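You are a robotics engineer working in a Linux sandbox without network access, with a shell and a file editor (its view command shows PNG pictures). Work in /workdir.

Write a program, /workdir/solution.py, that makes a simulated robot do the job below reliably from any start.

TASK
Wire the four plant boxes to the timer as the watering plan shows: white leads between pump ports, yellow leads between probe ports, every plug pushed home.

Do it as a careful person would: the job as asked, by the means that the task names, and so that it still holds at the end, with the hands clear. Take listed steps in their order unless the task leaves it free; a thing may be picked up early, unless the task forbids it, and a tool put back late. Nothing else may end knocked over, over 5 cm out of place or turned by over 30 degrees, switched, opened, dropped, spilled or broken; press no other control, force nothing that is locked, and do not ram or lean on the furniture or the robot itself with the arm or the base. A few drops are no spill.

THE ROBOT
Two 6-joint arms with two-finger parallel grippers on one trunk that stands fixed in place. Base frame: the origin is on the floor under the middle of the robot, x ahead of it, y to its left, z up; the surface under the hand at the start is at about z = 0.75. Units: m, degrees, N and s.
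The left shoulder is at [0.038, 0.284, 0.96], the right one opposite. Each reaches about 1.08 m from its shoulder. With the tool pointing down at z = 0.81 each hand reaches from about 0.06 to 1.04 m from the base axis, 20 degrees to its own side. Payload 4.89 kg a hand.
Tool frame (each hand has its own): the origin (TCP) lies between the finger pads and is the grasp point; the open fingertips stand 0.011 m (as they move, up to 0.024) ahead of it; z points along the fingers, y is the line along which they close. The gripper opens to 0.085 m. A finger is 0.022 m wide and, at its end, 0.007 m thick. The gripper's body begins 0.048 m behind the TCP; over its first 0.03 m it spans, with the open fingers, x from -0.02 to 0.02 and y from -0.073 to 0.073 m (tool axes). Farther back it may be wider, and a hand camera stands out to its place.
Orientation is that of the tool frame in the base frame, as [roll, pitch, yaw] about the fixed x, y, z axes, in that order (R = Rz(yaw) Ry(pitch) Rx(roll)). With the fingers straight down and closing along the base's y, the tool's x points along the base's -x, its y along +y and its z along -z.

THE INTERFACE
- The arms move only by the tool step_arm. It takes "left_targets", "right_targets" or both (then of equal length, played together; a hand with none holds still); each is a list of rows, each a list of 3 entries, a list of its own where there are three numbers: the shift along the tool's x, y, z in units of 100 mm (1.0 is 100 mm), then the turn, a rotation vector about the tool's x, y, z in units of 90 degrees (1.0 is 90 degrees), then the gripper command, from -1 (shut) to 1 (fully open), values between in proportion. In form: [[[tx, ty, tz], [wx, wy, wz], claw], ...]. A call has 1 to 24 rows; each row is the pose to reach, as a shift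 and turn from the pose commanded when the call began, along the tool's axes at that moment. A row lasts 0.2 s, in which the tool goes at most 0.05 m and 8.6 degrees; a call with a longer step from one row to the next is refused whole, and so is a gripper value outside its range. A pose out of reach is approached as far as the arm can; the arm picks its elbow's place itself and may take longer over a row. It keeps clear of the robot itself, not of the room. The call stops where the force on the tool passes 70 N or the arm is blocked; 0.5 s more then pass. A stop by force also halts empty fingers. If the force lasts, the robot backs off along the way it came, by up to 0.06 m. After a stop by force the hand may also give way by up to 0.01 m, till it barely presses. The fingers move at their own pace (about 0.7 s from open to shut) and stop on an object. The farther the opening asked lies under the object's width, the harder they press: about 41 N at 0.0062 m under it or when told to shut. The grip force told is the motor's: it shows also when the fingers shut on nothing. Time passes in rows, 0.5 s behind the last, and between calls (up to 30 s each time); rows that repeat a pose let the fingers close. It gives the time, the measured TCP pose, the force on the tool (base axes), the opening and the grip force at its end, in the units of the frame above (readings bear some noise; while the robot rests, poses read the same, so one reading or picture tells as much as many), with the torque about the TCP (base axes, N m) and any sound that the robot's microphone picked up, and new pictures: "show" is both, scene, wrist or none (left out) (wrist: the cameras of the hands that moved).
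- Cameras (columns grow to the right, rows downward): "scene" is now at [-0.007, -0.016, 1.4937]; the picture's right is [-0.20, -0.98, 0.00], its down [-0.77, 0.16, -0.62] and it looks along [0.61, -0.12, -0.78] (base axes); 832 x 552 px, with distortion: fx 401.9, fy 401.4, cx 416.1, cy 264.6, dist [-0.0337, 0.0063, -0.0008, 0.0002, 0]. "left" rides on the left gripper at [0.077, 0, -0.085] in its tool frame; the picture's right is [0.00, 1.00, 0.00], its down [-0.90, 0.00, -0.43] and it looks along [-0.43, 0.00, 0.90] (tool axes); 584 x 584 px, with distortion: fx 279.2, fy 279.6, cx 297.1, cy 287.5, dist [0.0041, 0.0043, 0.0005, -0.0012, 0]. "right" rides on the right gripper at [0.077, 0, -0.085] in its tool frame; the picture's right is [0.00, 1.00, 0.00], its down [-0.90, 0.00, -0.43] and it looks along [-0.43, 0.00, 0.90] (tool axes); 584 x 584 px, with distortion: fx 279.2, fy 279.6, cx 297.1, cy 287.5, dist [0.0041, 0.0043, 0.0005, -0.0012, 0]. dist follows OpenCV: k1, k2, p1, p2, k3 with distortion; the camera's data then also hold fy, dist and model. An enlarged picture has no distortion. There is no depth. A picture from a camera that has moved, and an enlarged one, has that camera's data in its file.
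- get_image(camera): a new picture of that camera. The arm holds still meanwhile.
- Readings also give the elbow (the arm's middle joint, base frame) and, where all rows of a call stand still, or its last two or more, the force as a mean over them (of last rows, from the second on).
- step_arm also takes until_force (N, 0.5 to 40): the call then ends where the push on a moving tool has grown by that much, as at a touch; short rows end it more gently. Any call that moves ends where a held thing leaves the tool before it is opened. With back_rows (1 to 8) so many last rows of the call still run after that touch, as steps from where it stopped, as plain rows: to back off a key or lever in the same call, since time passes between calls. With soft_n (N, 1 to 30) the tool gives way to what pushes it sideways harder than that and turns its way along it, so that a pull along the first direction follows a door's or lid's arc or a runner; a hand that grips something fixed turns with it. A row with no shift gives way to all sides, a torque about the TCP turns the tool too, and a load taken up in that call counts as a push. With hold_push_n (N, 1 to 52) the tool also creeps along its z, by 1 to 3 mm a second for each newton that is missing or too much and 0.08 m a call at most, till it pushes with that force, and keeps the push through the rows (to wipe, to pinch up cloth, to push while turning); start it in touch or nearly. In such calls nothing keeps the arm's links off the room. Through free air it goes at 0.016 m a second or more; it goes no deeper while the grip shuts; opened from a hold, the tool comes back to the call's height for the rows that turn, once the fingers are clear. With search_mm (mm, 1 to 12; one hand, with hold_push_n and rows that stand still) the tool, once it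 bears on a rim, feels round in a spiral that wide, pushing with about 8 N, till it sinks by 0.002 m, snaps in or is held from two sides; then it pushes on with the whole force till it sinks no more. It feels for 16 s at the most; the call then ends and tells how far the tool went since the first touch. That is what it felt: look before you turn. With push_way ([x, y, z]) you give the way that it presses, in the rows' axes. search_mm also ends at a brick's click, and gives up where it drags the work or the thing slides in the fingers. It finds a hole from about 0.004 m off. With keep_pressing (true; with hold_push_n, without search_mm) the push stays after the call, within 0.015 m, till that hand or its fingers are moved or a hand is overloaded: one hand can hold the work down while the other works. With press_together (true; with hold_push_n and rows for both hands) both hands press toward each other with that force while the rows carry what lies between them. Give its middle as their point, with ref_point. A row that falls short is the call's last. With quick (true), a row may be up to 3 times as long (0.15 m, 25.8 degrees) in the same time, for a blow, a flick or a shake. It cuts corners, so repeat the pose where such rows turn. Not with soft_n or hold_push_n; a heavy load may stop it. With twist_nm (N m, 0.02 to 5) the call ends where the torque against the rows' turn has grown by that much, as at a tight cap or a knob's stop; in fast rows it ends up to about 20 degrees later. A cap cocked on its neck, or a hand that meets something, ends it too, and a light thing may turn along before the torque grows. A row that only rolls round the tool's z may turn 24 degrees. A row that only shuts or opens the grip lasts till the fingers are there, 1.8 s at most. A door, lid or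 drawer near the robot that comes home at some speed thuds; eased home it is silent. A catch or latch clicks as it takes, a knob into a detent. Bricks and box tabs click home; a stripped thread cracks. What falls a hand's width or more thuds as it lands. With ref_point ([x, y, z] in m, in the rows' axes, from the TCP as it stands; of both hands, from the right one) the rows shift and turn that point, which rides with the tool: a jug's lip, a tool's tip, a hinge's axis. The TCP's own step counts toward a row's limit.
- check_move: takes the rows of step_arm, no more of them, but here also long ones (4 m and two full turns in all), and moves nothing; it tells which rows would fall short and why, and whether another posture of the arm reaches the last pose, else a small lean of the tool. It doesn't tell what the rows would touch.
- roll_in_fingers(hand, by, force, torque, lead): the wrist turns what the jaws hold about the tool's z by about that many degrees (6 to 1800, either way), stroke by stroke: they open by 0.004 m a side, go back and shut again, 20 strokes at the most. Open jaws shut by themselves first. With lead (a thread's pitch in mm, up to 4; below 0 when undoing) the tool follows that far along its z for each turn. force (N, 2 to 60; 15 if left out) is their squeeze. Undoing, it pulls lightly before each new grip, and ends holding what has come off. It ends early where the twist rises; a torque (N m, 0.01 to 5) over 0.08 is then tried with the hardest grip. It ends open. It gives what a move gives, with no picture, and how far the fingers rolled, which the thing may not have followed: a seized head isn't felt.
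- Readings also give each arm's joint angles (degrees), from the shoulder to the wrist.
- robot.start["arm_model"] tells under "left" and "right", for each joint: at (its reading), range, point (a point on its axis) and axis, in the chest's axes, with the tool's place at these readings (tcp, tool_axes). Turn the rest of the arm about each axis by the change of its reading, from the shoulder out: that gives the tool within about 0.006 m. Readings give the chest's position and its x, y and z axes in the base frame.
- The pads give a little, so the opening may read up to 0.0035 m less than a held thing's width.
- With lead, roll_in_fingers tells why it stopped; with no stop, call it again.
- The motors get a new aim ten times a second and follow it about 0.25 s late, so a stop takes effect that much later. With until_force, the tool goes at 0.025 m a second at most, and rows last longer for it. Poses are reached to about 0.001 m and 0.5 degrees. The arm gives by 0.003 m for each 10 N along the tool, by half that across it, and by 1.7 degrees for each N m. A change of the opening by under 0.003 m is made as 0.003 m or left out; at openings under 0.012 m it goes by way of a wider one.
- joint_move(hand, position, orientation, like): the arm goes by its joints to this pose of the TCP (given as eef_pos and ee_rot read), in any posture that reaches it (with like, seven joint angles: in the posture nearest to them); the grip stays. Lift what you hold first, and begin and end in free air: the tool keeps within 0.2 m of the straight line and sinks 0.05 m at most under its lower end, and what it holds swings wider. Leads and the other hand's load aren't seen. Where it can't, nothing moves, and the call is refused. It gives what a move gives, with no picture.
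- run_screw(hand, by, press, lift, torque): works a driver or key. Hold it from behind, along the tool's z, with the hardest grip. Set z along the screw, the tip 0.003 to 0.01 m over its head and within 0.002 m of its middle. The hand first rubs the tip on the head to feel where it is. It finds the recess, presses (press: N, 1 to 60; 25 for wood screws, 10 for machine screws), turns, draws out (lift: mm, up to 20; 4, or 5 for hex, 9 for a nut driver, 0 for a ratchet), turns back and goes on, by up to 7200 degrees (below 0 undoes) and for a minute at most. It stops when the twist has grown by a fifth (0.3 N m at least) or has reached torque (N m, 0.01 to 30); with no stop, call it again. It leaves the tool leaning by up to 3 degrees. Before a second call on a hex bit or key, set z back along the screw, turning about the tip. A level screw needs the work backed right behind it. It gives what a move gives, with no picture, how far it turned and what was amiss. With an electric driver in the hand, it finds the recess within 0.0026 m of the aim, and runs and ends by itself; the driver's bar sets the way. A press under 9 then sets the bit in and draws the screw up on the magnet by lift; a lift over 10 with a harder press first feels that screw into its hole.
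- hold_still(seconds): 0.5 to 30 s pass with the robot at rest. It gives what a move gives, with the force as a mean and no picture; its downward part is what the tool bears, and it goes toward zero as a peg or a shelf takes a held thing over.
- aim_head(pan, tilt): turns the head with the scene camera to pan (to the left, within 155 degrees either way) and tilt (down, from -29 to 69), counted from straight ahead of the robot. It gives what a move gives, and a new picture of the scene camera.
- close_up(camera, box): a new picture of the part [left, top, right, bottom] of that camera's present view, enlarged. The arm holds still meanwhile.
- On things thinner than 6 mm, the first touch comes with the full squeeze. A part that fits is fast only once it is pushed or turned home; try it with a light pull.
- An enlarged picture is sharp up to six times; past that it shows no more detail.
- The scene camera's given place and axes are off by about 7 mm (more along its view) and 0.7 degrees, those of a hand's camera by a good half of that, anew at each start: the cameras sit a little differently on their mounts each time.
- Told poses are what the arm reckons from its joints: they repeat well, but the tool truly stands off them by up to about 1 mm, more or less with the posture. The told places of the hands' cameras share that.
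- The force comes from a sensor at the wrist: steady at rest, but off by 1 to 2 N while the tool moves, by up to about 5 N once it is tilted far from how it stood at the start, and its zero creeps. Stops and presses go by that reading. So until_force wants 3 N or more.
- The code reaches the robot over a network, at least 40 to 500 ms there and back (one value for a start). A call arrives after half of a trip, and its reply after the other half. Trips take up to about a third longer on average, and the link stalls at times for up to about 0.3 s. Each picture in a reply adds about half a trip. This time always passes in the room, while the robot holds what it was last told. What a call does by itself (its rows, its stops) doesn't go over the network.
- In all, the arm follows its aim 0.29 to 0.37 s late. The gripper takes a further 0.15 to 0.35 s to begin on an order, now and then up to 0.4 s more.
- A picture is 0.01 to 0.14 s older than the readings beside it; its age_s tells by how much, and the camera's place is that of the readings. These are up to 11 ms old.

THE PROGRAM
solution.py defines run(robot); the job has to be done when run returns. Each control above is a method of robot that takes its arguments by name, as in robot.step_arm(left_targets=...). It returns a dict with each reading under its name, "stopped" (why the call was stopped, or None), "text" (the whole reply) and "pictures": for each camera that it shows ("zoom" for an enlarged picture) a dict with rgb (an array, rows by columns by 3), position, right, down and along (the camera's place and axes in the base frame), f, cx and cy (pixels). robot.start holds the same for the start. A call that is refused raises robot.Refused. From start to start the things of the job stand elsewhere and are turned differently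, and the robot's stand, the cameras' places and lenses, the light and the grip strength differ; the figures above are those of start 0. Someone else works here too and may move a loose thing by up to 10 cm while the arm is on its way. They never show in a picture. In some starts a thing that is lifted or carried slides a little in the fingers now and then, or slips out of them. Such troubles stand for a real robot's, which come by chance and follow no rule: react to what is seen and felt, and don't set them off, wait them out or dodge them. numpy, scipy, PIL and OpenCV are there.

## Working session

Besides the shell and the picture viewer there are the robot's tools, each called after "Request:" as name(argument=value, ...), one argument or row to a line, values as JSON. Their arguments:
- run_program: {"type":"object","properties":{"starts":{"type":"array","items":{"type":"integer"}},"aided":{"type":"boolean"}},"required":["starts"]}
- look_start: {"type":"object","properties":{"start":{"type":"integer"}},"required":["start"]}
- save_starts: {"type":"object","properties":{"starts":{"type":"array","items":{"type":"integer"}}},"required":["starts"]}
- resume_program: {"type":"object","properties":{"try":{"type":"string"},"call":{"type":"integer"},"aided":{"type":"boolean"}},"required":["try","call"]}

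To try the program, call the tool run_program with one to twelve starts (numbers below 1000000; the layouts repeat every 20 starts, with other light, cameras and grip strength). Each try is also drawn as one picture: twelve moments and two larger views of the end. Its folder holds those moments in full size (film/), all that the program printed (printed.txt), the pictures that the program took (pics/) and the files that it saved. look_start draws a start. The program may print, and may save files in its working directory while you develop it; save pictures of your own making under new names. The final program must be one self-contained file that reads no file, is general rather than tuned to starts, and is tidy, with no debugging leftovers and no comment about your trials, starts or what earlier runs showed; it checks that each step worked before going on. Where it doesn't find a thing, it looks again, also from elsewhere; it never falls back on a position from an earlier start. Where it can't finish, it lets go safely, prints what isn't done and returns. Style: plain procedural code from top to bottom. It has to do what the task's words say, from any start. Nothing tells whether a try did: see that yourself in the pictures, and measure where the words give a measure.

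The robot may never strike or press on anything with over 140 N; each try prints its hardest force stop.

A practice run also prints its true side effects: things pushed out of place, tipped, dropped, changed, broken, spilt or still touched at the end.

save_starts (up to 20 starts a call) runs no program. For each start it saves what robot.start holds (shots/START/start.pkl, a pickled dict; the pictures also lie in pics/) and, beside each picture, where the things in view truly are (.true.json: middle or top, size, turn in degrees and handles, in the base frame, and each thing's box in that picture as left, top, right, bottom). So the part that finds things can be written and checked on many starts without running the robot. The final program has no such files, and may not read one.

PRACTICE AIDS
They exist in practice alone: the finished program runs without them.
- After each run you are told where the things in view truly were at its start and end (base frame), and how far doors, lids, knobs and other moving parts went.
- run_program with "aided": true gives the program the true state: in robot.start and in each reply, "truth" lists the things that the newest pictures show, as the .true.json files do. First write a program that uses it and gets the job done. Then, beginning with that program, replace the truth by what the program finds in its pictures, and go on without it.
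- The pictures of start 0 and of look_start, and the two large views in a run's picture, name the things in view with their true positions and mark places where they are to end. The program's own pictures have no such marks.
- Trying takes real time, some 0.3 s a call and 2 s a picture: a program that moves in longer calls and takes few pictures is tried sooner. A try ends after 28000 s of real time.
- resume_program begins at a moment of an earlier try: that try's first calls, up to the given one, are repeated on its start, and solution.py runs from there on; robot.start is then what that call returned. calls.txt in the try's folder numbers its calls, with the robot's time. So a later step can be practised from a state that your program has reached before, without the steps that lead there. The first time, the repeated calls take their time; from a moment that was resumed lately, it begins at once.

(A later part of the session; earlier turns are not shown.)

```bash
cd /workdir; D=runs/007_start0; cut -c1-230 $D/printed.txt | grep -v '^ *$'
```

```text
2 c3  study_plan () -> ({origin:[0.6814 -0.1423 0.7860],yaw:2.0000,boxes:(FERN, LILY, PILEA, POTHOS),score:0.5121}, {('FERN', 'pump'):2,('LILY', 'pump'):4,('PILEA', 'pump'):1,('POTHOS', 'pump'):3,('FERN', 'probe'):2,('LILY', 'prob
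21 c18  calibrate ({origin:[0.6814 -0.1423 0.7860],yaw:2.0000,boxes:(FERN, LILY, PILEA, POTHOS),score:0.5121}) -> True
{left:{origin:[0.6689 -0.1413 0.7859],yaw:-0.1027,boxes:(FERN, LILY, PILEA, POTHOS),score:0.5121},right:{origin:[0.6696 -0.1411 0.7862],yaw:0.0797,boxes:(FERN, LILY, PILEA, POTHOS),score:0.5121}} {left:[0.0012 0.0026 -0.0021 0.002
     q [0.99, 0.98, 0.94, 0.9, 0.87, 0.87, 0.84, 0.72]
24 c21  first_survey (probe) -> None
     leads [(None, [(-243, -181, 91), (-205, -181, 90)]), (None, [(-139, -181, 90), (-101, -181, 89)]), (None, [(-190, -378, -90), (-152, -378, -90)]), (None, [(-48, -378, -90), (-86, -378, -90)])]
24 c21 >plug_in (probe, {plugs:([0.5296 -0.3218 0.7612 90.0 0.0000], [0.5676 -0.3217 0.7612 89.0 0.0000]),port:None}, 1, -0.1050)
     q [1.0, 0.94]
31 c25  locate_plug (right, probe, [0.5676 -0.3217 0.7612 89.0 0.0000]) -> [0.5675 -0.3221 0.7618 89.9 -1.7]
      mv 33.8 right {'until_force': 5} [0.5679 -0.3235 0.7824 89.8 -0.1000 -0.2000] [-0.4, 0.2, 1.6] 0.02 0.2   stopped in row 2 (right hand): the force on the tool changed by as much as was asked; the commanded pose now l
35 c27  take_plug (right, [0.5675 -0.3221 0.7618 89.9 -1.7]) -> [-0.0014 0.0000 0.0207]
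38 c28  carry_to_port (right, [-0.0014 0.0000 0.0207], -0.1050) -> True
38 c29  seat_in_fingers (right, probe, [-0.0014 0.0000 0.0207]) -> (-0.0002, -7.3000, 0.0004, 0.6309)
      mv 44.9 right {'hold_push_n': 30, 'search_mm': 5} [0.6564 -0.2460 0.8078 0.1000 -1.5 -0.0000] [-4.9, 0.0, 3.3] 0.0119 40.4 [0.0133, 0.0001, 0.0011] HEARD snap stopped in row 6 (right hand): it sank and bears again, or is hel
45 c31  push_home (right, probe, [-0.0014 0.0000 0.0207], -0.1050) -> True
47 c32  plug_in  -> True
     q [0.99, 0.9, 0.89, 0.86, 0.85, 0.85, 0.8]
49 c35  survey (probe) -> None
     leads [(None, [(-243, -181, 90), (-206, -177, 91)]), (-0.105, [(-107, -208, -79)]), (None, [(-191, -378, -90), (-154, -378, -84)]), (None, [(-49, -376, -88), (-87, -378, -91)])]
49 c35 >plug_in (probe, {plugs:([0.5619 -0.3490 0.7612 -79.0 0.0000]),port:-0.1050}, 0, 0.1520)
     q [0.99]
55 c39  locate_plug (right, probe, [0.5619 -0.3490 0.7612 -79.0 0.0000]) -> [0.5616 -0.3496 0.7619 -76.6 -11.1]
      mv 57.8 right {'until_force': 5} [0.5628 -0.3524 0.7839 -76.9 -10.8 -0.0000] [-0.2, -1.7, 2.8] 0.0205 0.1   stopped in row 3 (right hand): the force on the tool changed by as much as was asked; the commanded pose now l
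59 c41  take_plug (right, [0.5616 -0.3496 0.7619 -76.6 -11.1]) -> [-0.0012 -0.0000 0.0225]
62 c42  carry_to_port (right, [-0.0012 -0.0000 0.0225], 0.1520) -> True
62 c43  seat_in_fingers (right, probe, [-0.0012 -0.0000 0.0225]) -> (0.0010, -3.4000, 0.0000, 0.7513)
      mv 72.6 right {'hold_push_n': 30, 'search_mm': 5} [0.6590 0.0107 0.8080 0.2178 -3.4 -0.2995] [-2.6, -0.3, 2.4] 0.0116 40.9 [0.0161, 0.0003, -0.0015] HEARD snap stopped in row 6 (right hand): it sank and bears again, or is he
73 c45  push_home (right, probe, [-0.0012 -0.0000 0.0225], 0.1520) -> True
74 c46  plug_in  -> True
     q [0.94, 0.88, 0.87, 0.85, 0.84, 0.8, 0.78, 0.78]
78 c49  first_survey (pump) -> None
     leads [(None, [(-244, 182, -90), (-206, 181, -90)]), (None, [(-101, 182, -90), (-140, 182, -92)]), (None, [(-48, 381, 90), (-88, 380, 90)]), (None, [(-153, 381, 91), (-192, 381, 89)])]
78 c49 >plug_in (pump, {plugs:([0.5680 0.0406 0.7609 -90.0 0.0000], [0.5292 0.0412 0.7609 -92.0 0.0000]),port:None}, 0, 0.1050)
     q [0.93, 0.89]
     TRUE [0.567, 0.041, 0.761] 180.0 90 vs [0.5685 0.0396 0.7609 -90.0 0.0000]
86 c53  locate_plug (right, pump, [0.5680 0.0406 0.7609 -90.0 0.0000]) -> [0.5680 0.0402 0.7615 -90.5 -1.9]
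      mv 88.5 right {'until_force': 5} [0.5689 0.0409 0.7824 -90.4 0.1000 0.2000] [-0.3, -0.8, 1.5] 0.0205 0.1   stopped in row 2 (right hand): the force on the tool changed by as much as was asked; the commanded pose now l
90 c55  take_plug (right, [0.5680 0.0402 0.7615 -90.5 -1.9]) -> [-0.0007 -0.0000 0.0211]
94 c56  carry_to_port (right, [-0.0007 -0.0000 0.0211], 0.1050) -> True
     TRUE [0.594, -0.035, 0.804] -90.0 90 vs [0.5944 -0.0359 0.8041 -0.0002 0.1000]
94 c57  seat_in_fingers (right, pump, [-0.0007 -0.0000 0.0211]) -> (0.0001, -0.2000, -0.0002, 0.5228)
      mv 100.1 right {'hold_push_n': 30, 'search_mm': 5} [0.6577 -0.0361 0.8080 0.1026 -1.5 -0.1000] [-3.7, -0.1, 1.9] 0.0119 40.8 [0.0071, -0.0001, 0.0003] HEARD snap stopped in row 6 (right hand): it sank and bears again, or is 
100 c59  push_home (right, pump, [-0.0007 -0.0000 0.0211], 0.1050) -> True
102 c60  plug_in  -> True
     q [0.88, 0.82, 0.82, 0.79, 0.77, 0.75, 0.74]
106 c63  survey (pump) -> None
     leads [(None, [(-244, 182, -91), (-205, 174, -88)]), (0.105, [(-90, 169, 69)]), (None, [(-48, 381, 89), (-88, 381, 90)]), (None, [(-155, 380, 81), (-192, 381, 93)])]
106 c63 >plug_in (pump, {plugs:([0.5795 0.0281 0.7609 69.0 0.0000]),port:0.1050}, 0, -0.1520)
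     q [0.91]
     TRUE [0.578, 0.028, 0.763] -19.0 87 vs [0.5802 0.0286 0.7609 69.0 0.0000]
114 c67  locate_plug (right, pump, [0.5795 0.0281 0.7609 69.0 0.0000]) -> [0.5791 0.0282 0.7612 71.0 -8.8]
      mv 116.7 right {'until_force': 5} [0.5808 0.0307 0.7836 70.7 -8.8 0.0988] [-0.7, 0.0, 1.3] 0.0205 0.2   stopped in row 3 (right hand): the force on the tool changed by as much as was asked; the commanded pose now l
118 c69  take_plug (right, [0.5791 0.0282 0.7612 71.0 -8.8]) -> [-0.0007 0.0000 0.0226]
122 c70  carry_to_port (right, [-0.0007 0.0000 0.0226], -0.1520) -> True
     TRUE [0.594, -0.293, 0.804] -91.0 96 vs [0.5954 -0.2934 0.8030 0.3007 0.4000]
122 c71  seat_in_fingers (right, pump, [-0.0007 0.0000 0.0226]) -> (0.0002, 4.5000, 0.0002, 0.5389)
      mv 127.3 right {'hold_push_n': 30, 'search_mm': 5} [0.6583 -0.2931 0.8065 0.3000 -2.0 0.0000] [-5.5, 0.4, 3.0] 0.0119 40.5 [0.0096, -0.0001, -0.0016] HEARD snap stopped in row 6 (right hand): it sank and bears again, or is h
127 c73  push_home (right, pump, [-0.0007 0.0000 0.0226], -0.1520) -> True
129 c74  plug_in  -> True
     q [0.99, 0.89, 0.88, 0.87, 0.85, 0.81]
131 c77  survey (probe) -> None
     leads [(None, [(-243, -180, 91), (-205, -177, 91)]), (None, [(-191, -378, -91), (-154, -378, -84)]), (None, [(-48, -376, -88), (-86, -379, -90)])]
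131 c77 >plug_in (probe, {plugs:([0.4254 -0.3212 0.7612 91.0 0.0000], [0.4631 -0.3181 0.7612 91.0 0.0000]),port:None}, 1, -0.0450)
     q [1.0, 0.72]
     TRUE [0.463, -0.316, 0.761] 1.0 90 vs [0.4634 -0.3186 0.7612 89.0 0.0000]
138 c81  locate_plug (right, probe, [0.4631 -0.3181 0.7612 91.0 0.0000]) -> [0.4634 -0.3188 0.7611 90.9 -0.5000]
      mv 140.3 right {'until_force': 5} [0.4645 -0.3201 0.7825 91.0 -0.1000 -0.2000] [-0.2, -0.1, 1.7] 0.0205 0.1   stopped in row 2 (right hand): the force on the tool changed by as much as was asked; the commanded pose now l
142 c83  take_plug (right, [0.4634 -0.3188 0.7611 90.9 -0.5000]) -> [-0.0010 0.0000 0.0216]
145 c84  carry_to_port (right, [-0.0010 0.0000 0.0216], -0.0450) -> True
     TRUE [0.596, -0.185, 0.804] -89.0 87 vs [0.5948 -0.1858 0.8034 0.2007 -0.4000]
145 c85  seat_in_fingers (right, probe, [-0.0010 0.0000 0.0216]) -> (0.0008, -11.3000, -0.0001, 0.4413)
LIMIT
real 293.6834681034088
```

```bash
cd /workdir && cat runs/007_start11/printed.txt | cut -c1-220 | head -150; ls runs/007_start11
```

```text
3 c3  study_plan () -> ({origin:[0.7920 0.0660 0.7860],yaw:0.0000,boxes:(FERN, LILY, PILEA, POTHOS),score:0.5942}, {('FERN', 'pump'):2,('LILY', 'pump'):4,('PILEA', 'pump'):1,('POTHOS', 'pump'):3,('FERN', 'probe'):2,('LIL
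21 c18  calibrate ({origin:[0.7920 0.0660 0.7860],yaw:0.0000,boxes:(FERN, LILY, PILEA, POTHOS),score:0.5942}) -> True
{left:{origin:[0.7698 0.0607 0.7861],yaw:-0.0092,boxes:(FERN, LILY, PILEA, POTHOS),score:0.5942},right:{origin:[0.7695 0.0595 0.7856],yaw:-0.0759,boxes:(FERN, LILY, PILEA, POTHOS),score:0.5942}} {left:[-0.0002 0.0039 0.0
     q [1.0, 0.95, 0.92, 0.89, 0.88, 0.87, 0.87, 0.7]
25 c21  first_survey (probe) -> None
     leads [(None, [(-245, -182, 89), (-207, -182, 89)]), (None, [(-141, -182, 89), (-103, -182, 88)]), (None, [(-89, -381, -90), (-51, -381, -89)]), (None, [(-193, -380, -90), (-155, -381, -90)])]
25 c21 >plug_in (probe, {plugs:([0.6290 -0.1216 0.7606 89.0 0.0000], [0.6670 -0.1214 0.7606 88.0 0.0000]),port:None}, 1, -0.1050)
     q [1.0, 0.91]
32 c25  locate_plug (right, probe, [0.6670 -0.1214 0.7606 88.0 0.0000]) -> [0.6668 -0.1216 0.7616 89.9 -2.5]
      mv 35.2 right {'until_force': 5} [0.6673 -0.1230 0.7828 90.0 -0.4000 -0.1000] [-0.3, -1.1, 1.9] 0.0196 0.1   stopped in row 2 (right hand): the force on the tool changed by as much as was asked; the commanded pose 
37 c27  take_plug (right, [0.6668 -0.1216 0.7616 89.9 -2.5]) -> [-0.0016 0.0000 0.0213]
40 c28  carry_to_port (right, [-0.0016 0.0000 0.0213], -0.1050) -> True
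40 c29  seat_in_fingers (right, probe, [-0.0016 0.0000 0.0213]) -> (-0.0000, -9.6000, 0.0001, 0.6229)
      mv 53.1 right {'hold_push_n': 30, 'search_mm': 5} [0.7569 -0.0453 0.8076 0.0023 -1.3 -0.1000] [0.1, -0.2, 1.4] 0.012 35.5 [0.0082, 0.0001, 0.0001] HEARD snap stopped in row 6 (right hand): it sank and bears again, 
53 c31  push_home (right, probe, [-0.0016 0.0000 0.0213], -0.1050) -> True
55 c32  plug_in  -> True
     q [0.99, 0.94, 0.88, 0.87, 0.87, 0.83, 0.81]
58 c35  survey (probe) -> None
     leads [(None, [(-245, -182, 89), (-207, -177, 90)]), (-0.105, [(-123, -239, -77)]), (None, [(-89, -380, -90), (-51, -380, -89)]), (None, [(-193, -380, -91), (-157, -380, -84)])]
58 c35 >plug_in (probe, {plugs:([0.6472 -0.1781 0.7606 -77.0 0.0000]),port:-0.1050}, 0, 0.1520)
     q [0.96]
68 c39  locate_plug (left, probe, [0.6472 -0.1781 0.7606 -77.0 0.0000]) -> [0.6478 -0.1776 0.7628 -76.6 -12.4]
      mv 70.3 left {'until_force': 5} [0.6485 -0.1809 0.7806 -76.5 -12.4 -0.0977] [-0.3, 1.5, 3.2] 0.0204 0.1   
72 c41  take_plug (left, [0.6478 -0.1776 0.7628 -76.6 -12.4]) -> [-0.0006 0.0000 0.0183]
75 c42  carry_to_port (left, [-0.0006 0.0000 0.0183], 0.1520) -> True
75 c43  seat_in_fingers (left, probe, [-0.0006 0.0000 0.0183]) -> (0.0001, -4.4000, 0.0004, 0.7418)
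      mv 83.6 left {'hold_push_n': 30, 'search_mm': 5} [0.7496 0.2122 0.8030 0.0035 -2.0 -0.0999] [-0.2, 0.8, 1.1] 0.0116 35.0 [0.0063, -0.0004, -0.0013]  stopped in row 6 (left hand): it sank and bears again, or is held
      mv 85.7 left {'hold_push_n': 50} [0.7644 0.2128 0.8013 -0.3140 -2.0 0.3998] [-22.8, 3.4, 4.5] 0.012 36.0   
87 c47  push_home (left, probe, [-0.0006 0.0000 0.0183], 0.1520) -> False
      mv 92.4 left {'until_force': 4} [0.5699 0.0600 0.7758 99.9 0.1000 -0.2000] [0.6, 0.7, 1.9] 0.0116 35.9   stopped in row 1 (left hand): the force on the tool changed by as much as was asked; the commanded pose now l
94 c50  lay_down (left, [-0.0006 0.0000 0.0183], [0.7568 -0.0443 0.7861]) -> [0.5695 0.0608 0.7606 100.0 0.0000]
94 c50  plug_in  -> False
     q [0.99, 0.88, 0.87, 0.86, 0.81, 0.8, 0.78]
98 c53  survey (probe) -> None
     leads [(None, [(-245, -182, 91), (-207, -178, 90)]), (-0.105, [(-180, -17, 73)]), (None, [(-89, -381, -91), (-51, -380, -89)]), (None, [(-193, -380, -91), (-156, -380, -85)])]
98 c53 >plug_in (probe, {plugs:([0.5902 0.0440 0.7606 73.0 0.0000]),port:-0.1050}, 0, 0.1520)
     q [0.9]
104 c57  locate_plug (left, probe, [0.5902 0.0440 0.7606 73.0 0.0000]) -> [0.5917 0.0475 0.7576 72.9 -18.0]
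      mv 107.8 left {'until_force': 5} [0.5936 0.0521 0.7759 72.9 -17.8 0.0000] [-0.3, 1.0, 0.4] 0.0204 0.1   stopped in row 4 (left hand): the force on the tool changed by as much as was asked; the commanded pose now li
110 c59  take_plug (left, [0.5917 0.0475 0.7576 72.9 -18.0]) -> [-0.0009 0.0000 0.0190]
113 c60  carry_to_port (left, [-0.0009 0.0000 0.0190], 0.1520) -> True
113 c61  seat_in_fingers (left, probe, [-0.0009 0.0000 0.0190]) -> (0.0003, -0.1000, 0.0003, 0.6593)
      mv 133.3 left {'hold_push_n': 30, 'search_mm': 5} [0.7513 0.2179 0.8068 0.0000 -0.5000 -0.0000] [-7.6, 1.3, -2.5] 0.012 35.6 [0.0026, 0.0049, 0.0018]  
      mv 135.3 left {'hold_push_n': 50} [0.7766 0.2188 0.8049 -0.0017 -1.0000 0.1000] [-18.8, 3.1, -3.8] 0.012 35.4   
136 c65  push_home (left, probe, [-0.0009 0.0000 0.0190], 0.1520) -> False
      mv 141.5 left {'until_force': 4} [0.5504 0.0682 0.7893 100.0 -0.2000 0.3000] [-0.4, 2.1, 5.5] 0.012 36.2   stopped in row 1 (left hand): the force on the tool changed by as much as was asked; the commanded pose now
144 c68  lay_down (left, [-0.0009 0.0000 0.0190], [0.7568 -0.0443 0.7861]) -> [0.5495 0.0688 0.7606 100.0 0.0000]
144 c68  plug_in  -> False
     q [0.99, 0.91, 0.89, 0.87, 0.87, 0.84, 0.79]
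147 c71  survey (probe) -> None
     leads [(None, [(-246, -182, 90), (-207, -178, 90)]), (-0.105, [(-217, 9, 87)]), (None, [(-89, -381, -91), (-51, -380, -89)]), (None, [(-193, -380, -90), (-157, -380, -84)])]
147 c71 >plug_in (probe, {plugs:([0.5533 0.0700 0.7606 87.0 0.0000]),port:-0.1050}, 0, 0.1520)
LIMIT
real 305.61127400398254
                                                                                                                                                                                                                            
calls.txt
d021_ov.jpg
d023_ab.jpg
d035_ov.jpg
d037_ab.jpg
d053_ov.jpg
d055_ab.jpg
d071_ov.jpg
film
film.png
pics
printed.txt
solution.py
state_018.pkl
state_032.pkl
state_050.pkl
state_068.pkl
views.pkl
```

```bash
cd /workdir && cat src/10_head.py src/20_geom.py src/30_rack.py
```

```text
"""Wire the four plant boxes to the timer as the watering plan shows.

The head camera finds the rack (timer and boxes) and reads the plan. Each hand
camera is then calibrated on the row of ports. Lead by lead, a hand finds a
plug, takes it from above, checks how it sits in the fingers and pushes it in
till it snaps home. At the end every port is inspected once more.

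Units are metres, newtons and degrees. The rack frame has its origin in the
middle of the row of ports, x into the rack, y to the left and z up.
"""
import cv2
import numpy as np
from scipy import ndimage
from scipy.optimize import least_squares, linear_sum_assignment
from scipy.spatial.transform import Rotation

HANDS = ("left", "right")
SIDE = {"left": 1.0, "right": -1.0}
OTHER = {"left": "right", "right": "left"}
UP = np.array([0.0, 0.0, 1.0])

# The rack.
DESK_Z = 0.75
PORT_OVER_DESK = 0.036
TOP_OVER_PORT = 0.024
BOX_Y = (0.243, 0.168, -0.168, -0.243)
BOX_HUES = {"FERN": (42, 85), "LILY": (4, 17), "PILEA": (125, 160), "POTHOS": (92, 112)}
KINDS = ("pump", "probe")
BOX_PORT_Y = {"pump": 0.016, "probe": -0.016}
TIMER_PORT_Y = {"pump": (0.105, 0.075, 0.045, 0.015), "probe": (-0.015, -0.045, -0.075, -0.105)}
HOLE_RADIUS = {"pump": 0.0033, "probe": 0.0023}
PORTS = [(kind, y) for kind in KINDS
         for y in TIMER_PORT_Y[kind] + tuple(box + BOX_PORT_Y[kind] for box in BOX_Y)]

# The arms.
FULL_GAP = 0.085
WRIST_OFFSET = 0.133
WRIST_TURN = 171.0
REACH = 0.89
OPEN_GAP = 0.02
FINGERTIP = 0.0237
CLEAR_Z = DESK_Z + 0.125

# The plan: where its board stands behind the rack, and its cells' spans right of a box's label.
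PLAN_FOOT = (0.138, 0.0, 0.0)
PLAN_LEAN = 30.0
PLAN_CELLS = {"pump": (0.055, 0.195), "probe": (0.215, 0.345)}
DIGITS = (
    ".+##+.. .+###+. .+###+. ...+##.",
    "####+.. +##+##+ +#++##+ ...###.",
    "+.+#+.. +#...## ++...## ..+###.",
    "..+#+.. .....## ....+#+ ..#.##.",
    "..+#+.. ....##. ..+##+. .#+.##.",
    "..+#+.. ..+##+. ...+##. +#..##.",
    "..+#+.. .+##... .....## ##++##+",
    "..+#+.. +##.... ##...## #######",
    "++###+. ###++++ ###+##+ ....##.",
    "####### ####### .+###+. ....##.",
)

# The leads. Lengths along a plug count from the middle of its body toward its pin.
PLUG_RADIUS = 0.006
PLUG_FRONT = 0.013
PLUG_TAIL = -0.023
PIN_LENGTH = {"pump": 0.010, "probe": 0.014}
CORD_LENGTH = 0.40
LYING_Z = -0.025
NO_CORD = 25.0


# ---------------------------------------------------------------- geometry

def turn(axis, degrees):
    return Rotation.from_euler(axis, degrees, degrees=True).as_matrix()


def heading(yaw):
    return np.array([np.cos(np.radians(yaw)), np.sin(np.radians(yaw)), 0.0])


def wrap(degrees):
    return (degrees + 180.0) % 360.0 - 180.0


def tool_axes(yaw, pitch=0.0, roll=0.0):
    """Fingers down with the camera behind them as seen along yaw; pitch swings them forward."""
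    return turn("z", yaw) @ turn("x", roll) @ turn("y", -pitch) @ np.diag([-1.0, 1.0, -1.0])


def from_rack(rack, points):
    return np.asarray(points, float) @ turn("z", rack["yaw"]).T + rack["origin"]


def to_rack(rack, points):
    return (np.asarray(points, float) - rack["origin"]) @ turn("z", rack["yaw"])


def project(picture, points):
    """The pixels at which a picture shows base-frame points."""
    offset = np.asarray(points, float) - picture["position"]
    depth = np.maximum(offset @ picture["along"], 1e-3)
    x, y = offset @ picture["right"] / depth, offset @ picture["down"] / depth
    if picture.get("dist") is not None:
        k1, k2, p1, p2, k3 = picture["dist"]
        r2 = x * x + y * y
        gain = 1 + r2 * (k1 + r2 * (k2 + r2 * k3))
        x, y = (x * gain + 2 * p1 * x * y + p2 * (r2 + 2 * x * x),
                y * gain + p1 * (r2 + 2 * y * y) + 2 * p2 * x * y)
    return np.stack([picture["f"] * x + picture["cx"],
                     picture.get("fy", picture["f"]) * y + picture["cy"]], axis=-1)


def plane_grid(origin, row_axis, rows, column_axis, columns):
    return origin + rows[:, None, None] * row_axis + columns[None, :, None] * column_axis


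def resample(picture, grid):
    """The picture's colours at a grid of base-frame points; black outside its view."""
    pixels = np.clip(project(picture, grid), -10, 5000).astype(np.float32)
    return cv2.remap(np.ascontiguousarray(picture["rgb"]), pixels, None, cv2.INTER_LINEAR)


# ---------------------------------------------------------------- seeing the rack and the plan

def colour_masks(rgb):
    hue, saturation, value = cv2.split(cv2.cvtColor(rgb, cv2.COLOR_RGB2HSV))
    return {name: (hue >= low) & (hue <= high) & (value > 35)
            & (saturation > (125 if name == "LILY" else 75))
            for name, (low, high) in BOX_HUES.items()}


def find_rack(picture):
    """The rack's rough pose and the order of its boxes, from the row of four colours."""
    cell = 0.004
    xs, ys = np.arange(0.4, 1.1, cell), np.arange(-0.75, 0.75, cell)
    best_score, best = 0.15, None
    for yaw in np.arange(-20.0, 21.0, 2.0):
        grid = plane_grid((DESK_Z + PORT_OVER_DESK) * UP, heading(yaw), xs, heading(yaw + 90), ys)
        masks = colour_masks(resample(picture, grid))
        cover = np.array([cv2.GaussianBlur(cv2.blur(mask.astype(np.float32), (16, 32)), (0, 0), 2)
                          for mask in masks.values()])
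        slots = np.array([np.roll(cover, -int(round(y / cell)), axis=2) for y in BOX_Y])
        score = (slots.max(axis=0).prod(axis=0) * slots.max(axis=1).prod(axis=0)) ** (1 / 8)
        row, column = np.unravel_index(score.argmax(), score.shape)
        if score[row, column] > best_score:
            order = linear_sum_assignment(-slots[:, :, row, column])[1]
            best_score = score[row, column]
            best = {"origin": grid[row, column] - 0.04 * heading(yaw), "yaw": yaw,
                    "boxes": [list(masks)[k] for k in order], "score": best_score}
    return best


def digit_glyphs(picture, rack):
    """For each box, small images of the digits that end the two cells of its row in the plan."""
    cell = 0.0007
    axes = turn("z", rack["yaw"]) @ turn("y", PLAN_LEAN)
    grid = plane_grid(from_rack(rack, PLAN_FOOT), axes[:, 2], np.arange(0.26, -0.03, -cell),
                      axes[:, 1], np.arange(0.25, -0.25, -cell))
    sheet = resample(picture, grid)
    labels = {}
    for name, mask in colour_masks(sheet).items():
        outlines = cv2.findContours(mask.astype(np.uint8), cv2.RETR_EXTERNAL, cv2.CHAIN_APPROX_SIMPLE)[0]
        outline = max(outlines, key=cv2.contourArea, default=None)
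        if outline is None or cv2.contourArea(outline) * cell ** 2 < 0.002:
            return None
        labels[name] = cv2.moments(cv2.convexHull(outline))
    slope = np.median([m["mu11"] / (m["mu20"] - m["mu02"]) for m in labels.values()])
    grey = cv2.cvtColor(sheet, cv2.COLOR_RGB2GRAY).astype(np.float32)
    ink = 1 - grey / (cv2.morphologyEx(grey, cv2.MORPH_CLOSE, np.ones((15, 15))) + 1e-3)
    _, _, stats, centres = cv2.connectedComponentsWithStats((ink > 0.45).astype(np.uint8))
    is_letter = (abs(stats[:, 3] * cell - 0.015) < 0.005) & (stats[:, 4] > 0.25 * stats[:, 2] * stats[:, 3]) \
        & (stats[:, 2] * cell > 0.004)
    glyphs = {}
    for name, m in labels.items():
        dx, dy = ((centres - [m["m10"] / m["m00"], m["m01"] / m["m00"]]) * cell).T
        for kind, (near, far) in PLAN_CELLS.items():
            letters = np.flatnonzero(is_letter & (dx > near) & (dx < far) & (abs(dy - slope * dx) < 0.017))
            if len(letters) < 2:
                return None
            left, top, width, height = stats[letters[dx[letters].argmax()], :4]
            glyphs[name, kind] = cv2.resize(ink[top:top + height, left:left + width], (7, 10),
                                            interpolation=cv2.INTER_AREA)
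    return glyphs


def read_plan(picture, rack):
    """The timer port's number for each (box, kind of lead), or None if the plan isn't legible."""
    glyphs = digit_glyphs(picture, rack)
    if glyphs is None:
        return None
    shapes = np.array([[[".+#".index(mark) for mark in part] for part in line.split()]
                       for line in DIGITS]).transpose(1, 0, 2)
    plan = {}
    for kind in KINDS:
        likeness = np.array([[np.corrcoef(glyphs[name, kind].ravel(), shape.ravel())[0, 1]
                              for shape in shapes] for name in BOX_HUES])
        rows, digits = linear_sum_assignment(-np.nan_to_num(likeness))
        if not likeness[rows, digits].min() > 0.6:
            return None
        plan.update({(name, kind): int(digit) + 1 for name, digit in zip(BOX_HUES, digits)})
    return plan


def dark_discs(picture, rack, ys, zs):
    """Hole-like spots on the rack's face within the given ranges: (kind, y, z) for each."""
    cell = 0.0004
    grid = plane_grid(rack["origin"], UP, np.arange(*zs, cell), heading(rack["yaw"] + 90), np.arange(*ys, cell))
    face = resample(picture, grid).max(axis=2).astype(np.float32)
    discs = []
    for kind, radius in HOLE_RADIUS.items():
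        half = int((radius + 0.002) / cell)
        distance = np.hypot(*np.mgrid[-half:half + 1, -half:half + 1])
        pattern = np.clip((distance - radius / cell) / 2 + 0.5, 0, 1).astype(np.float32)
        match = cv2.matchTemplate(face, pattern, cv2.TM_CCOEFF_NORMED)
        match[cv2.matchTemplate(face, pattern, cv2.TM_CCOEFF) < pattern.size] = 0
        peaks = (match > 0.72) & (match == cv2.dilate(match, np.ones((9, 9))))
        for row, column in np.argwhere(peaks[1:-1, 1:-1]) + 1:
            fine = [0.5 * (a - c) / (a - 2 * b + c - 1e-9)
                    for a, b, c in (match[row - 1:row + 2, column], match[row, column - 1:column + 2])]
            discs.append((kind, ys[0] + (column + half + fine[1]) * cell, zs[0] + (row + half + fine[0]) * cell))
    return discs


def match_ports(picture, rack, middle, doubt):
    """Ports seen within doubt of where the rack's pose puts them: their y and their pixels."""
    discs = dark_discs(picture, rack, (middle - 0.16, middle + 0.16), (-doubt - 0.007, doubt + 0.007))
    spots = np.array([complex(y, z) for _, y, z in discs])
    model = np.array([y for _, y in PORTS])
    alike = np.array([[disc[0] == kind for disc in discs] for kind, _ in PORTS], bool)
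    pairs = np.argwhere(alike & (abs(spots - model[:, None]) < doubt))
    best_score, best = 0.0, None
    for port_a, spot_a in pairs:
        for port_b, spot_b in pairs[model[pairs[:, 0]] > model[port_a]]:
            scale = (spots[spot_b] - spots[spot_a]) / (model[port_b] - model[port_a])
            if abs(scale - 1) < 5 * doubt:
                expected = spots[spot_a] + scale * (model - model[port_a])
                miss = np.where(alike, abs(spots - expected[:, None]), 1.0)
                score = np.exp(-(miss.min(axis=1) / 0.002) ** 2).sum()
                if score > best_score:
                    best_score, best = score, miss
    if best_score < 2.3:
        return None
    seen = best.min(axis=1) < 0.0025
    found = spots[best.argmin(axis=1)[seen]]
    return model[seen], project(picture, from_rack(rack, np.c_[0 * found.real, found.real, found.imag]))


def remount(picture, mount):
    """The picture with its camera shifted and turned by mount, along the camera's own axes."""
    axes = np.c_[picture["right"], picture["down"], picture["along"]]
    right, down, along = (axes @ Rotation.from_rotvec(mount[3:]).as_matrix()).T
    return dict(picture, position=picture["position"] + axes @ mount[:3], right=right, down=down, along=along)


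def fit_rack(sightings, rough):
    """The rack's pose and the camera's mount error that best explain the sighted ports."""
    spread = np.array([0.03, 0.03, 0.004, 3.0] + [0.004] * 3 + [0.007] * 3)

    def unpack(values):
        values = values * spread
        return dict(rough, origin=rough["origin"] + values[:3], yaw=rough["yaw"] + values[3]), values[4:]

    def misses(values):
        rack, mount = unpack(values)
        parts = []
        for picture, ys, pixels in sightings:
            points = from_rack(rack, np.outer(ys, [0, 1, 0]))
            metres = np.linalg.norm(points - picture["position"], axis=1) / picture["f"]
            parts.append(((project(remount(picture, mount), points) - pixels) * metres[:, None]).ravel())
        return np.concatenate(parts)

    fit = least_squares(lambda values: np.r_[misses(values) / 0.0005, values], np.zeros(10), loss="soft_l1")
    return *unpack(fit.x), np.sqrt(np.mean(misses(fit.x) ** 2))
```

```bash
cd /workdir && cat src/40_leads.py src/60_motion.py
```

```text
# ---------------------------------------------------------------- seeing the leads
# A plug is (x, y, z, yaw, tilt): the middle of its body and the way its pin points.

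def lead_likeness(rgb, cell):
    """How much each cell of a top view looks like white lead, yellow lead or a tray's rim."""
    hue, saturation, _ = cv2.split(cv2.cvtColor(cv2.GaussianBlur(rgb.astype(np.float32), (0, 0), 0.8),
                                                cv2.COLOR_RGB2HSV))
    red, green, blue = cv2.split(rgb.astype(np.float32))
    window = np.ones((int(0.03 / cell) | 1,) * 2, np.uint8)
    ground = cv2.morphologyEx(np.where(rgb.any(axis=2), green, 255), cv2.MORPH_OPEN, window)
    white = np.maximum(green - ground, 0) * np.clip((0.38 - saturation) / 0.12, 0, 1)
    lemon = (green - (red + blue) / 2) * (hue < 70)
    yellow_hue = np.median(hue[lemon >= np.percentile(lemon, 99)])
    if not 40 < yellow_hue < 58:
        yellow_hue = 48
    yellow_hue = min(yellow_hue, 50)
    is_yellow = np.clip((hue - yellow_hue + 9) / 4, 0, 1) * (hue < 70)
    yellow = np.maximum(green - blue, 0) * is_yellow * np.clip((saturation - 0.15) / 0.15, 0, 1)
    maps = {"rim": ((hue > 20) & (hue < yellow_hue - 8) & (saturation > 0.38) & (red > 70)).astype(np.float32)}
    for kind, strength in (("pump", white), ("probe", yellow)):
        strong = strength[strength >= 0.6 * np.percentile(strength, 99.7)]
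        maps[kind] = np.minimum(strength / max(np.median(strong), 55.0), 1.1).astype(np.float32)
    return maps


def top_view(pictures, centre, yaw, length, width, cell):
    """Pictures taken from one place, redrawn as one that looks straight down on a level patch."""
    position, down, right = pictures[0]["position"], -heading(yaw), -heading(yaw + 90)
    rows, columns = np.arange(-length / 2, length / 2, cell), np.arange(-width / 2, width / 2, cell)
    grid = plane_grid(centre, down, rows, right, columns)
    view = {"position": position, "right": right, "down": down, "along": -UP, "grid": grid, "cell": cell,
            "f": (position[2] - centre[2]) / cell,
            "cx": (position - grid[0, 0]) @ right / cell, "cy": (position - grid[0, 0]) @ down / cell}
    inset = np.zeros(grid.shape[:2], np.float32)
    for picture in pictures:
        rgb = resample(picture, grid)
        depth = cv2.distanceTransform(rgb.any(axis=2).astype(np.uint8), cv2.DIST_L2, 3)
        for name, likeness in lead_likeness(rgb, cell).items():
            view[name] = np.where(depth > inset, likeness, view.get(name, np.float32(0)))
        inset = np.maximum(inset, depth)
    view["seen"] = inset > 0
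    return view


def likeness_at(view, name, points):
    pixels = project(view, points)
    return ndimage.map_coordinates(view[name], [pixels[..., 1], pixels[..., 0]], order=1)


def plug_axis(plugs):
    yaw, tilt = np.radians(plugs[..., 3]), np.radians(plugs[..., 4])
    return np.stack([np.cos(yaw) * np.cos(tilt), np.sin(yaw) * np.cos(tilt), np.sin(tilt)], axis=-1)


def on_plugs(view, kind, plugs, marks):
    """Likeness at marks on each plug, given along it, across it and round its rim as the view sees it."""
    axis, sight = plug_axis(plugs), plugs[:, :3] - view["position"]
    across = np.cross(axis, sight)
    across /= np.linalg.norm(across, axis=1, keepdims=True)
    bulge = np.cross(axis, across) * np.where((axis * sight).sum(axis=1) < 0, -1.0, 1.0)[:, None]
    return likeness_at(view, kind, plugs[:, None, :3] + marks @ np.stack([axis, across, bulge], axis=1))


def plug_outline():
    """Marks on a plug's outline (sides, neck, front, shoulders) and the way outward at each."""
    marks = []
    for side in (-1, 1):
        marks += [(along, 6 * side, 0, 0, side, 0) for along in (-10, -6, -2, 2, 6, 10)]
        marks += [(along, (5.7 + 0.12 * along) * side, 0, 0, side, 0) for along in (-18, -20, -22)]
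        for end, offsets in ((1, (3.4, 3.9, 4.4, 4.9)), (-1, (4.8, 5.1, 5.4))):
            for offset in offsets:
                rise = np.sqrt(36 - offset ** 2) * end
                marks.append((13 * end, offset * side, rise, end, offset * side / 12, rise / 12))
    marks = np.array(marks, float)
    return marks[:, :3] / 1000, marks[:, 3:]


def outline_match(view, kind, plugs, margin):
    """Mean contrast across the outline of each plug."""
    marks, outward = plug_outline()
    inside = on_plugs(view, kind, plugs, marks - margin * outward)
    outside = on_plugs(view, kind, plugs, marks + margin * outward)
    return np.clip(inside - outside, -0.2, 1.0).mean(axis=1)


def fill_match(view, kind, plugs):
    """How well the least lead-like parts of each plug's body, neck and cord end are covered."""
    marks = [(along, across, 0) for along in (-10, -3, 3, 10) for across in (-3.7, 0, 3.7)]
    marks += [(along, across, 0) for along in (-15, -19) for across in (-1.8, 1.8)]
    marks += [(along, 0, 0) for along in (-22, -25, -28, -31)]
    return np.sort(on_plugs(view, kind, plugs, np.array(marks) / 1000), axis=1)[:, :4].mean(axis=1)


def fit_plug(views, kind, plug, steps, margins):
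    """The plug moved by multiples of the steps till its outline fits the views best, and that fit."""
    moves = (np.indices((3,) * len(steps)).reshape(len(steps), -1).T - 1) @ np.array(steps)
    for margin in margins:
        for scale in (margin / 0.001, margin / 0.003):
            for _ in range(8):
                tries = plug + scale * moves
                match = np.mean([outline_match(view, kind, tries, margin) for view in views], axis=0)
                if match.max() <= match[len(moves) // 2]:
                    break
                plug = tries[match.argmax()]
    return plug, match.max()


def plug_gap(a, b):
    """The least distance between the centre lines of two plugs' bodies, seen from above."""
    along = np.linspace(-0.016, 0.012, 8)[:, None]
    offsets = (a[:3] + along * plug_axis(a))[:, None] - (b[:3] + along * plug_axis(b))
    return np.linalg.norm(offsets[..., :2], axis=2).min()


def find_plugs(view, kind):
    """The plugs that lie in a top view as (plug, quality), best first."""
    thickness = cv2.distanceTransform((view[kind] > 0.4).astype(np.uint8), cv2.DIST_L2, 5) * view["cell"]
    stride = int(round(0.002 / view["cell"]))
    centres = view["grid"][::stride, ::stride][thickness[::stride, ::stride] > 0.004]
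    yaws = np.arange(-180.0, 180.0, 6.0)
    plugs = np.c_[np.repeat(centres, len(yaws), axis=0), np.tile(yaws, len(centres)),
                  np.zeros(len(centres) * len(yaws))]
    for mark in ((-0.02, 0, 0), (0.009, 0.003, 0), (0.009, -0.003, 0), (-0.027, 0, 0)):
        plugs = plugs[on_plugs(view, kind, plugs, np.array([mark]))[:, 0] > 0.3]
    quality = outline_match(view, kind, plugs, 0.002) * np.minimum(fill_match(view, kind, plugs) / 0.6, 1)
    found = []
    while len(found) < 16 and quality.max(initial=0) > 0.25:
        rough = plugs[quality.argmax()]
        quality[(np.linalg.norm(plugs[:, :2] - rough[:2], axis=1) < 0.012)
                & (abs(wrap(plugs[:, 3] - rough[3])) < 45)] = 0
        plug, match = fit_plug([view], kind, rough, np.diag([0.0005, 0.0005, 0, 2, 0])[[0, 1, 3]], [0.0015])
        found.append((plug, match * min(fill_match(view, kind, plug[None])[0] / 0.6, 1)))
    kept = []
    for plug, match in sorted(found, key=lambda item: -item[1]):
        if match > 0.25 and all(plug_gap(plug, other) > 0.008 for other, _ in kept):
            kept.append((plug, match))
    return kept


def follow_cord(view, kind, plug, others, length):
    """Trace a plug's cord. Gives its likeliest course, and for each other plug the cost of ending there."""
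    step, bends = 0.005, np.radians([-30, -20, -12, -5, 0, 5, 12, 20, 30])
    paths = (plug[:3] + PLUG_TAIL * plug_axis(plug))[None, None]
    angles, costs = np.radians([plug[3] + 180.0]), np.zeros(1)
    endings = np.full(len(others), np.inf)
    for count in range(1, int(length / step) + 1):
        parents = np.repeat(np.arange(len(angles)), len(bends))
        bend = np.tile(bends, len(angles))
        angles = angles[parents] + bend
        ahead = np.c_[np.cos(angles), np.sin(angles), 0 * angles]
        points = paths[parents, -1] + step * ahead
        points[:, 2] = np.maximum(points[:, 2] - 0.0015, view["grid"][0, 0, 2] - 0.004)
        beside = np.cross(ahead, UP)[:, None] * np.array([-0.0032, -0.001, 0.001, 0.0032])[:, None]
        cover = np.minimum(likeness_at(view, kind, points[:, None] + beside), 0.8)
        costs = (costs[parents] + 4 * (0.8 - cover[:, 1:3].mean(axis=1)) ** 2
                 + 0.25 * cover[:, ::3].mean(axis=1) + 1.5 * bend ** 2)
        misfit = ((count * step - CORD_LENGTH) / 0.02) ** 2
        for k, other in enumerate(others if misfit < 12 else []):
            miss = np.linalg.norm((points - other[:3] - PLUG_TAIL * plug_axis(other))[:, :2], axis=1)
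            arrives = (miss < 0.005) & (ahead @ plug_axis(other) > 0.85)
            endings[k] = min(endings[k], costs[arrives].min(initial=np.inf) + misfit)
        order = np.argsort(costs)
        places = np.c_[points[order, :2] / 0.002, angles[order] / 0.25].round() @ [1e7, 1e3, 1]
        keep = order[np.sort(np.unique(places, return_index=True)[1])[:150]]
        paths = np.concatenate([paths[parents[keep]], points[keep, None]], axis=1)
        angles, costs = angles[keep], costs[keep]
    return paths[0], endings


def cheapest_pairing(costs, left):
    """The split of the indices in left into pairs that has the least cost, and that cost."""
    if len(left) < 2:
        return [], 0.0
    options = []
    for mate in left[1:]:
        pairs, cost = cheapest_pairing(costs, [k for k in left[1:] if k != mate])
        options.append(([(left[0], mate)] + pairs, cost + costs[left[0], mate]))
    return min(options, key=lambda option: option[1])


# ---------------------------------------------------------------- moving
# A pose is (x, y, z, yaw, pitch, roll), with the angles as tool_axes takes them.

def arm_base(bot, hand):
    start = bot["robot"].start
    return np.array(start["chest position"]) + start["arm_model"][hand]["point"][0]


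def stretch(bot, hand, point):
    return np.linalg.norm((point[:3] - arm_base(bot, hand))[:2])


def arm_heading(bot, hand, point):
    dx, dy = (point[:3] - arm_base(bot, hand))[:2]
    return np.degrees(np.arctan2(dy, dx) + SIDE[hand] * np.arcsin(WRIST_OFFSET / np.hypot(dx, dy)))


def wrist_yaw(bot, hand, point, yaw):
    """The yaw, give or take full turns, that the wrist can take up at that point."""
    middle = arm_heading(bot, hand, point)
    return middle + np.clip(wrap(yaw - middle), -WRIST_TURN, WRIST_TURN)


def measured(bot, hand):
    position = np.array(bot["reply"][hand + "_eef_pos"], float)
    axes = turn("xyz", bot["reply"][hand + "_ee_rot"]) @ np.diag([-1.0, 1.0, -1.0])
    yaw, roll, pitch = Rotation.from_matrix(axes).as_euler("ZXY", degrees=True)
    middle = arm_heading(bot, hand, position)
    return np.r_[position, middle + wrap(yaw - middle), -pitch, roll]


def split_path(start, waypoints):
    """Poses through the waypoints, no farther apart than one row may go."""
    poses = []
    for end in waypoints:
        angle = abs(end[3] - start[3]) + np.linalg.norm(end[4:] - start[4:])
        count = max(1, int(np.ceil(max(np.linalg.norm(end[:3] - start[:3]) / 0.045, angle / 8.4))))
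        poses += [start + (end - start) * k / count for k in range(1, count + 1)]
        start = end
    return poses


def as_row(start, pose, gap):
    axes = tool_axes(*start[3:])
    shift = axes.T @ (pose[:3] - start[:3]) / 0.1
    twist = Rotation.from_matrix(axes.T @ tool_axes(*pose[3:])).as_rotvec(degrees=True) / 90
    return [shift.tolist(), twist.tolist(), 2 * gap / FULL_GAP - 1]


def move(bot, paths, **options):
    """Lead each named hand through its waypoints. True if nothing stopped the way."""
    poses = {hand: split_path(bot["aim"][hand], path) for hand, path in paths.items()}
    count = max(len(path) for path in poses.values())
    for first in range(0, count, 24):
        part = {hand: [path[min(k, len(path) - 1)] for k in range(first, min(first + 24, count))]
                for hand, path in poses.items()}
        rows = {hand + "_targets": [as_row(bot["aim"][hand], pose, bot["gap"][hand]) for pose in path]
                for hand, path in part.items()}
        reply = bot["reply"] = bot["robot"].step_arm(**rows, **options)
        bot["sounds"] += " " + str(reply.get("heard", ""))
        for hand, path in part.items():
            error = measured(bot, hand) - path[-1]
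            if reply["stopped"] or "hold_push_n" in options:
                trust = 1.0
            elif "until_force" in options:
                trust = 0.0
            else:
                trust = 0.5 if np.linalg.norm(error[:3]) < 0.002 else 1.0
            bot["aim"][hand] = path[-1] + trust * error
        if reply["stopped"]:
            return False
    return True


def rack_pose(rack, point, yaw=0.0, pitch=0.0):
    return np.r_[from_rack(rack, point), rack["yaw"] + yaw, pitch, 0.0]


def park_pose(bot, hand):
    middle = bot["rack"][hand]["origin"][1] if bot["rack"] else 0.0
    return np.array([0.45, middle + 0.5 * SIDE[hand], DESK_Z + 0.25, 0.0, 0.0, 0.0])


def shifted(pose, shift):
    return np.r_[pose[:3] + shift, pose[3:]]


def raised(pose, height):
    return shifted(pose, max(height - pose[2], 0.0) * UP)


def travel(bot, hand, waypoints):
    """Take an empty hand over the rack's height to its waypoints while the other one makes room."""
    paths = {hand: [raised(bot["aim"][hand], CLEAR_Z)] + waypoints}
    other = OTHER[hand]
    if np.linalg.norm((bot["aim"][other] - park_pose(bot, other))[:3]) > 0.02:
        paths[other] = [raised(bot["aim"][other], CLEAR_Z), park_pose(bot, other)]
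    if move(bot, paths):
        return True
    move(bot, {other: [raised(bot["aim"][other], CLEAR_Z), park_pose(bot, other)]})
    return move(bot, {hand: [raised(bot["aim"][hand], CLEAR_Z)] + waypoints})


def set_grip(bot, hand, gap):
    """Open or shut the fingers where the hand stands; gives the opening that they came to."""
    bot["gap"][hand] = gap
    move(bot, {hand: [bot["aim"][hand]]})
    return finger_gap(bot, hand)


def finger_gap(bot, hand):
    return bot["reply"][hand + "_finger_gap"]


def close_up(bot, camera, box):
    reply = bot["robot"].close_up(camera=camera, box=[int(edge) for edge in box])
    return reply["pictures"]["zoom"]


def view_of(bot, hand, plug, size, cell):
    """A top view of the square of that size round a plug, from where the hand stands."""
    pose, first = measured(bot, hand), bot["robot"].start
    in_tool = tool_axes(*pose[3:]).T @ (plug[:3] - pose[:3])
    as_at_start = first[hand + "_eef_pos"] + turn("xyz", first[hand + "_ee_rot"]) @ in_tool
    camera = remount(first["pictures"][hand], bot["mount"][hand])
    half = np.clip(0.55 * size * camera["f"] / ((as_at_start - camera["position"]) @ camera["along"]), 50, 280)
    middle = np.clip(project(camera, as_at_start), half, np.array(camera["rgb"].shape[1::-1]) - half)
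    picture = remount(close_up(bot, hand, np.r_[middle - half, middle + half]), bot["mount"][hand])
    return top_view([picture], plug[:3], plug[3], size, size, cell)
```

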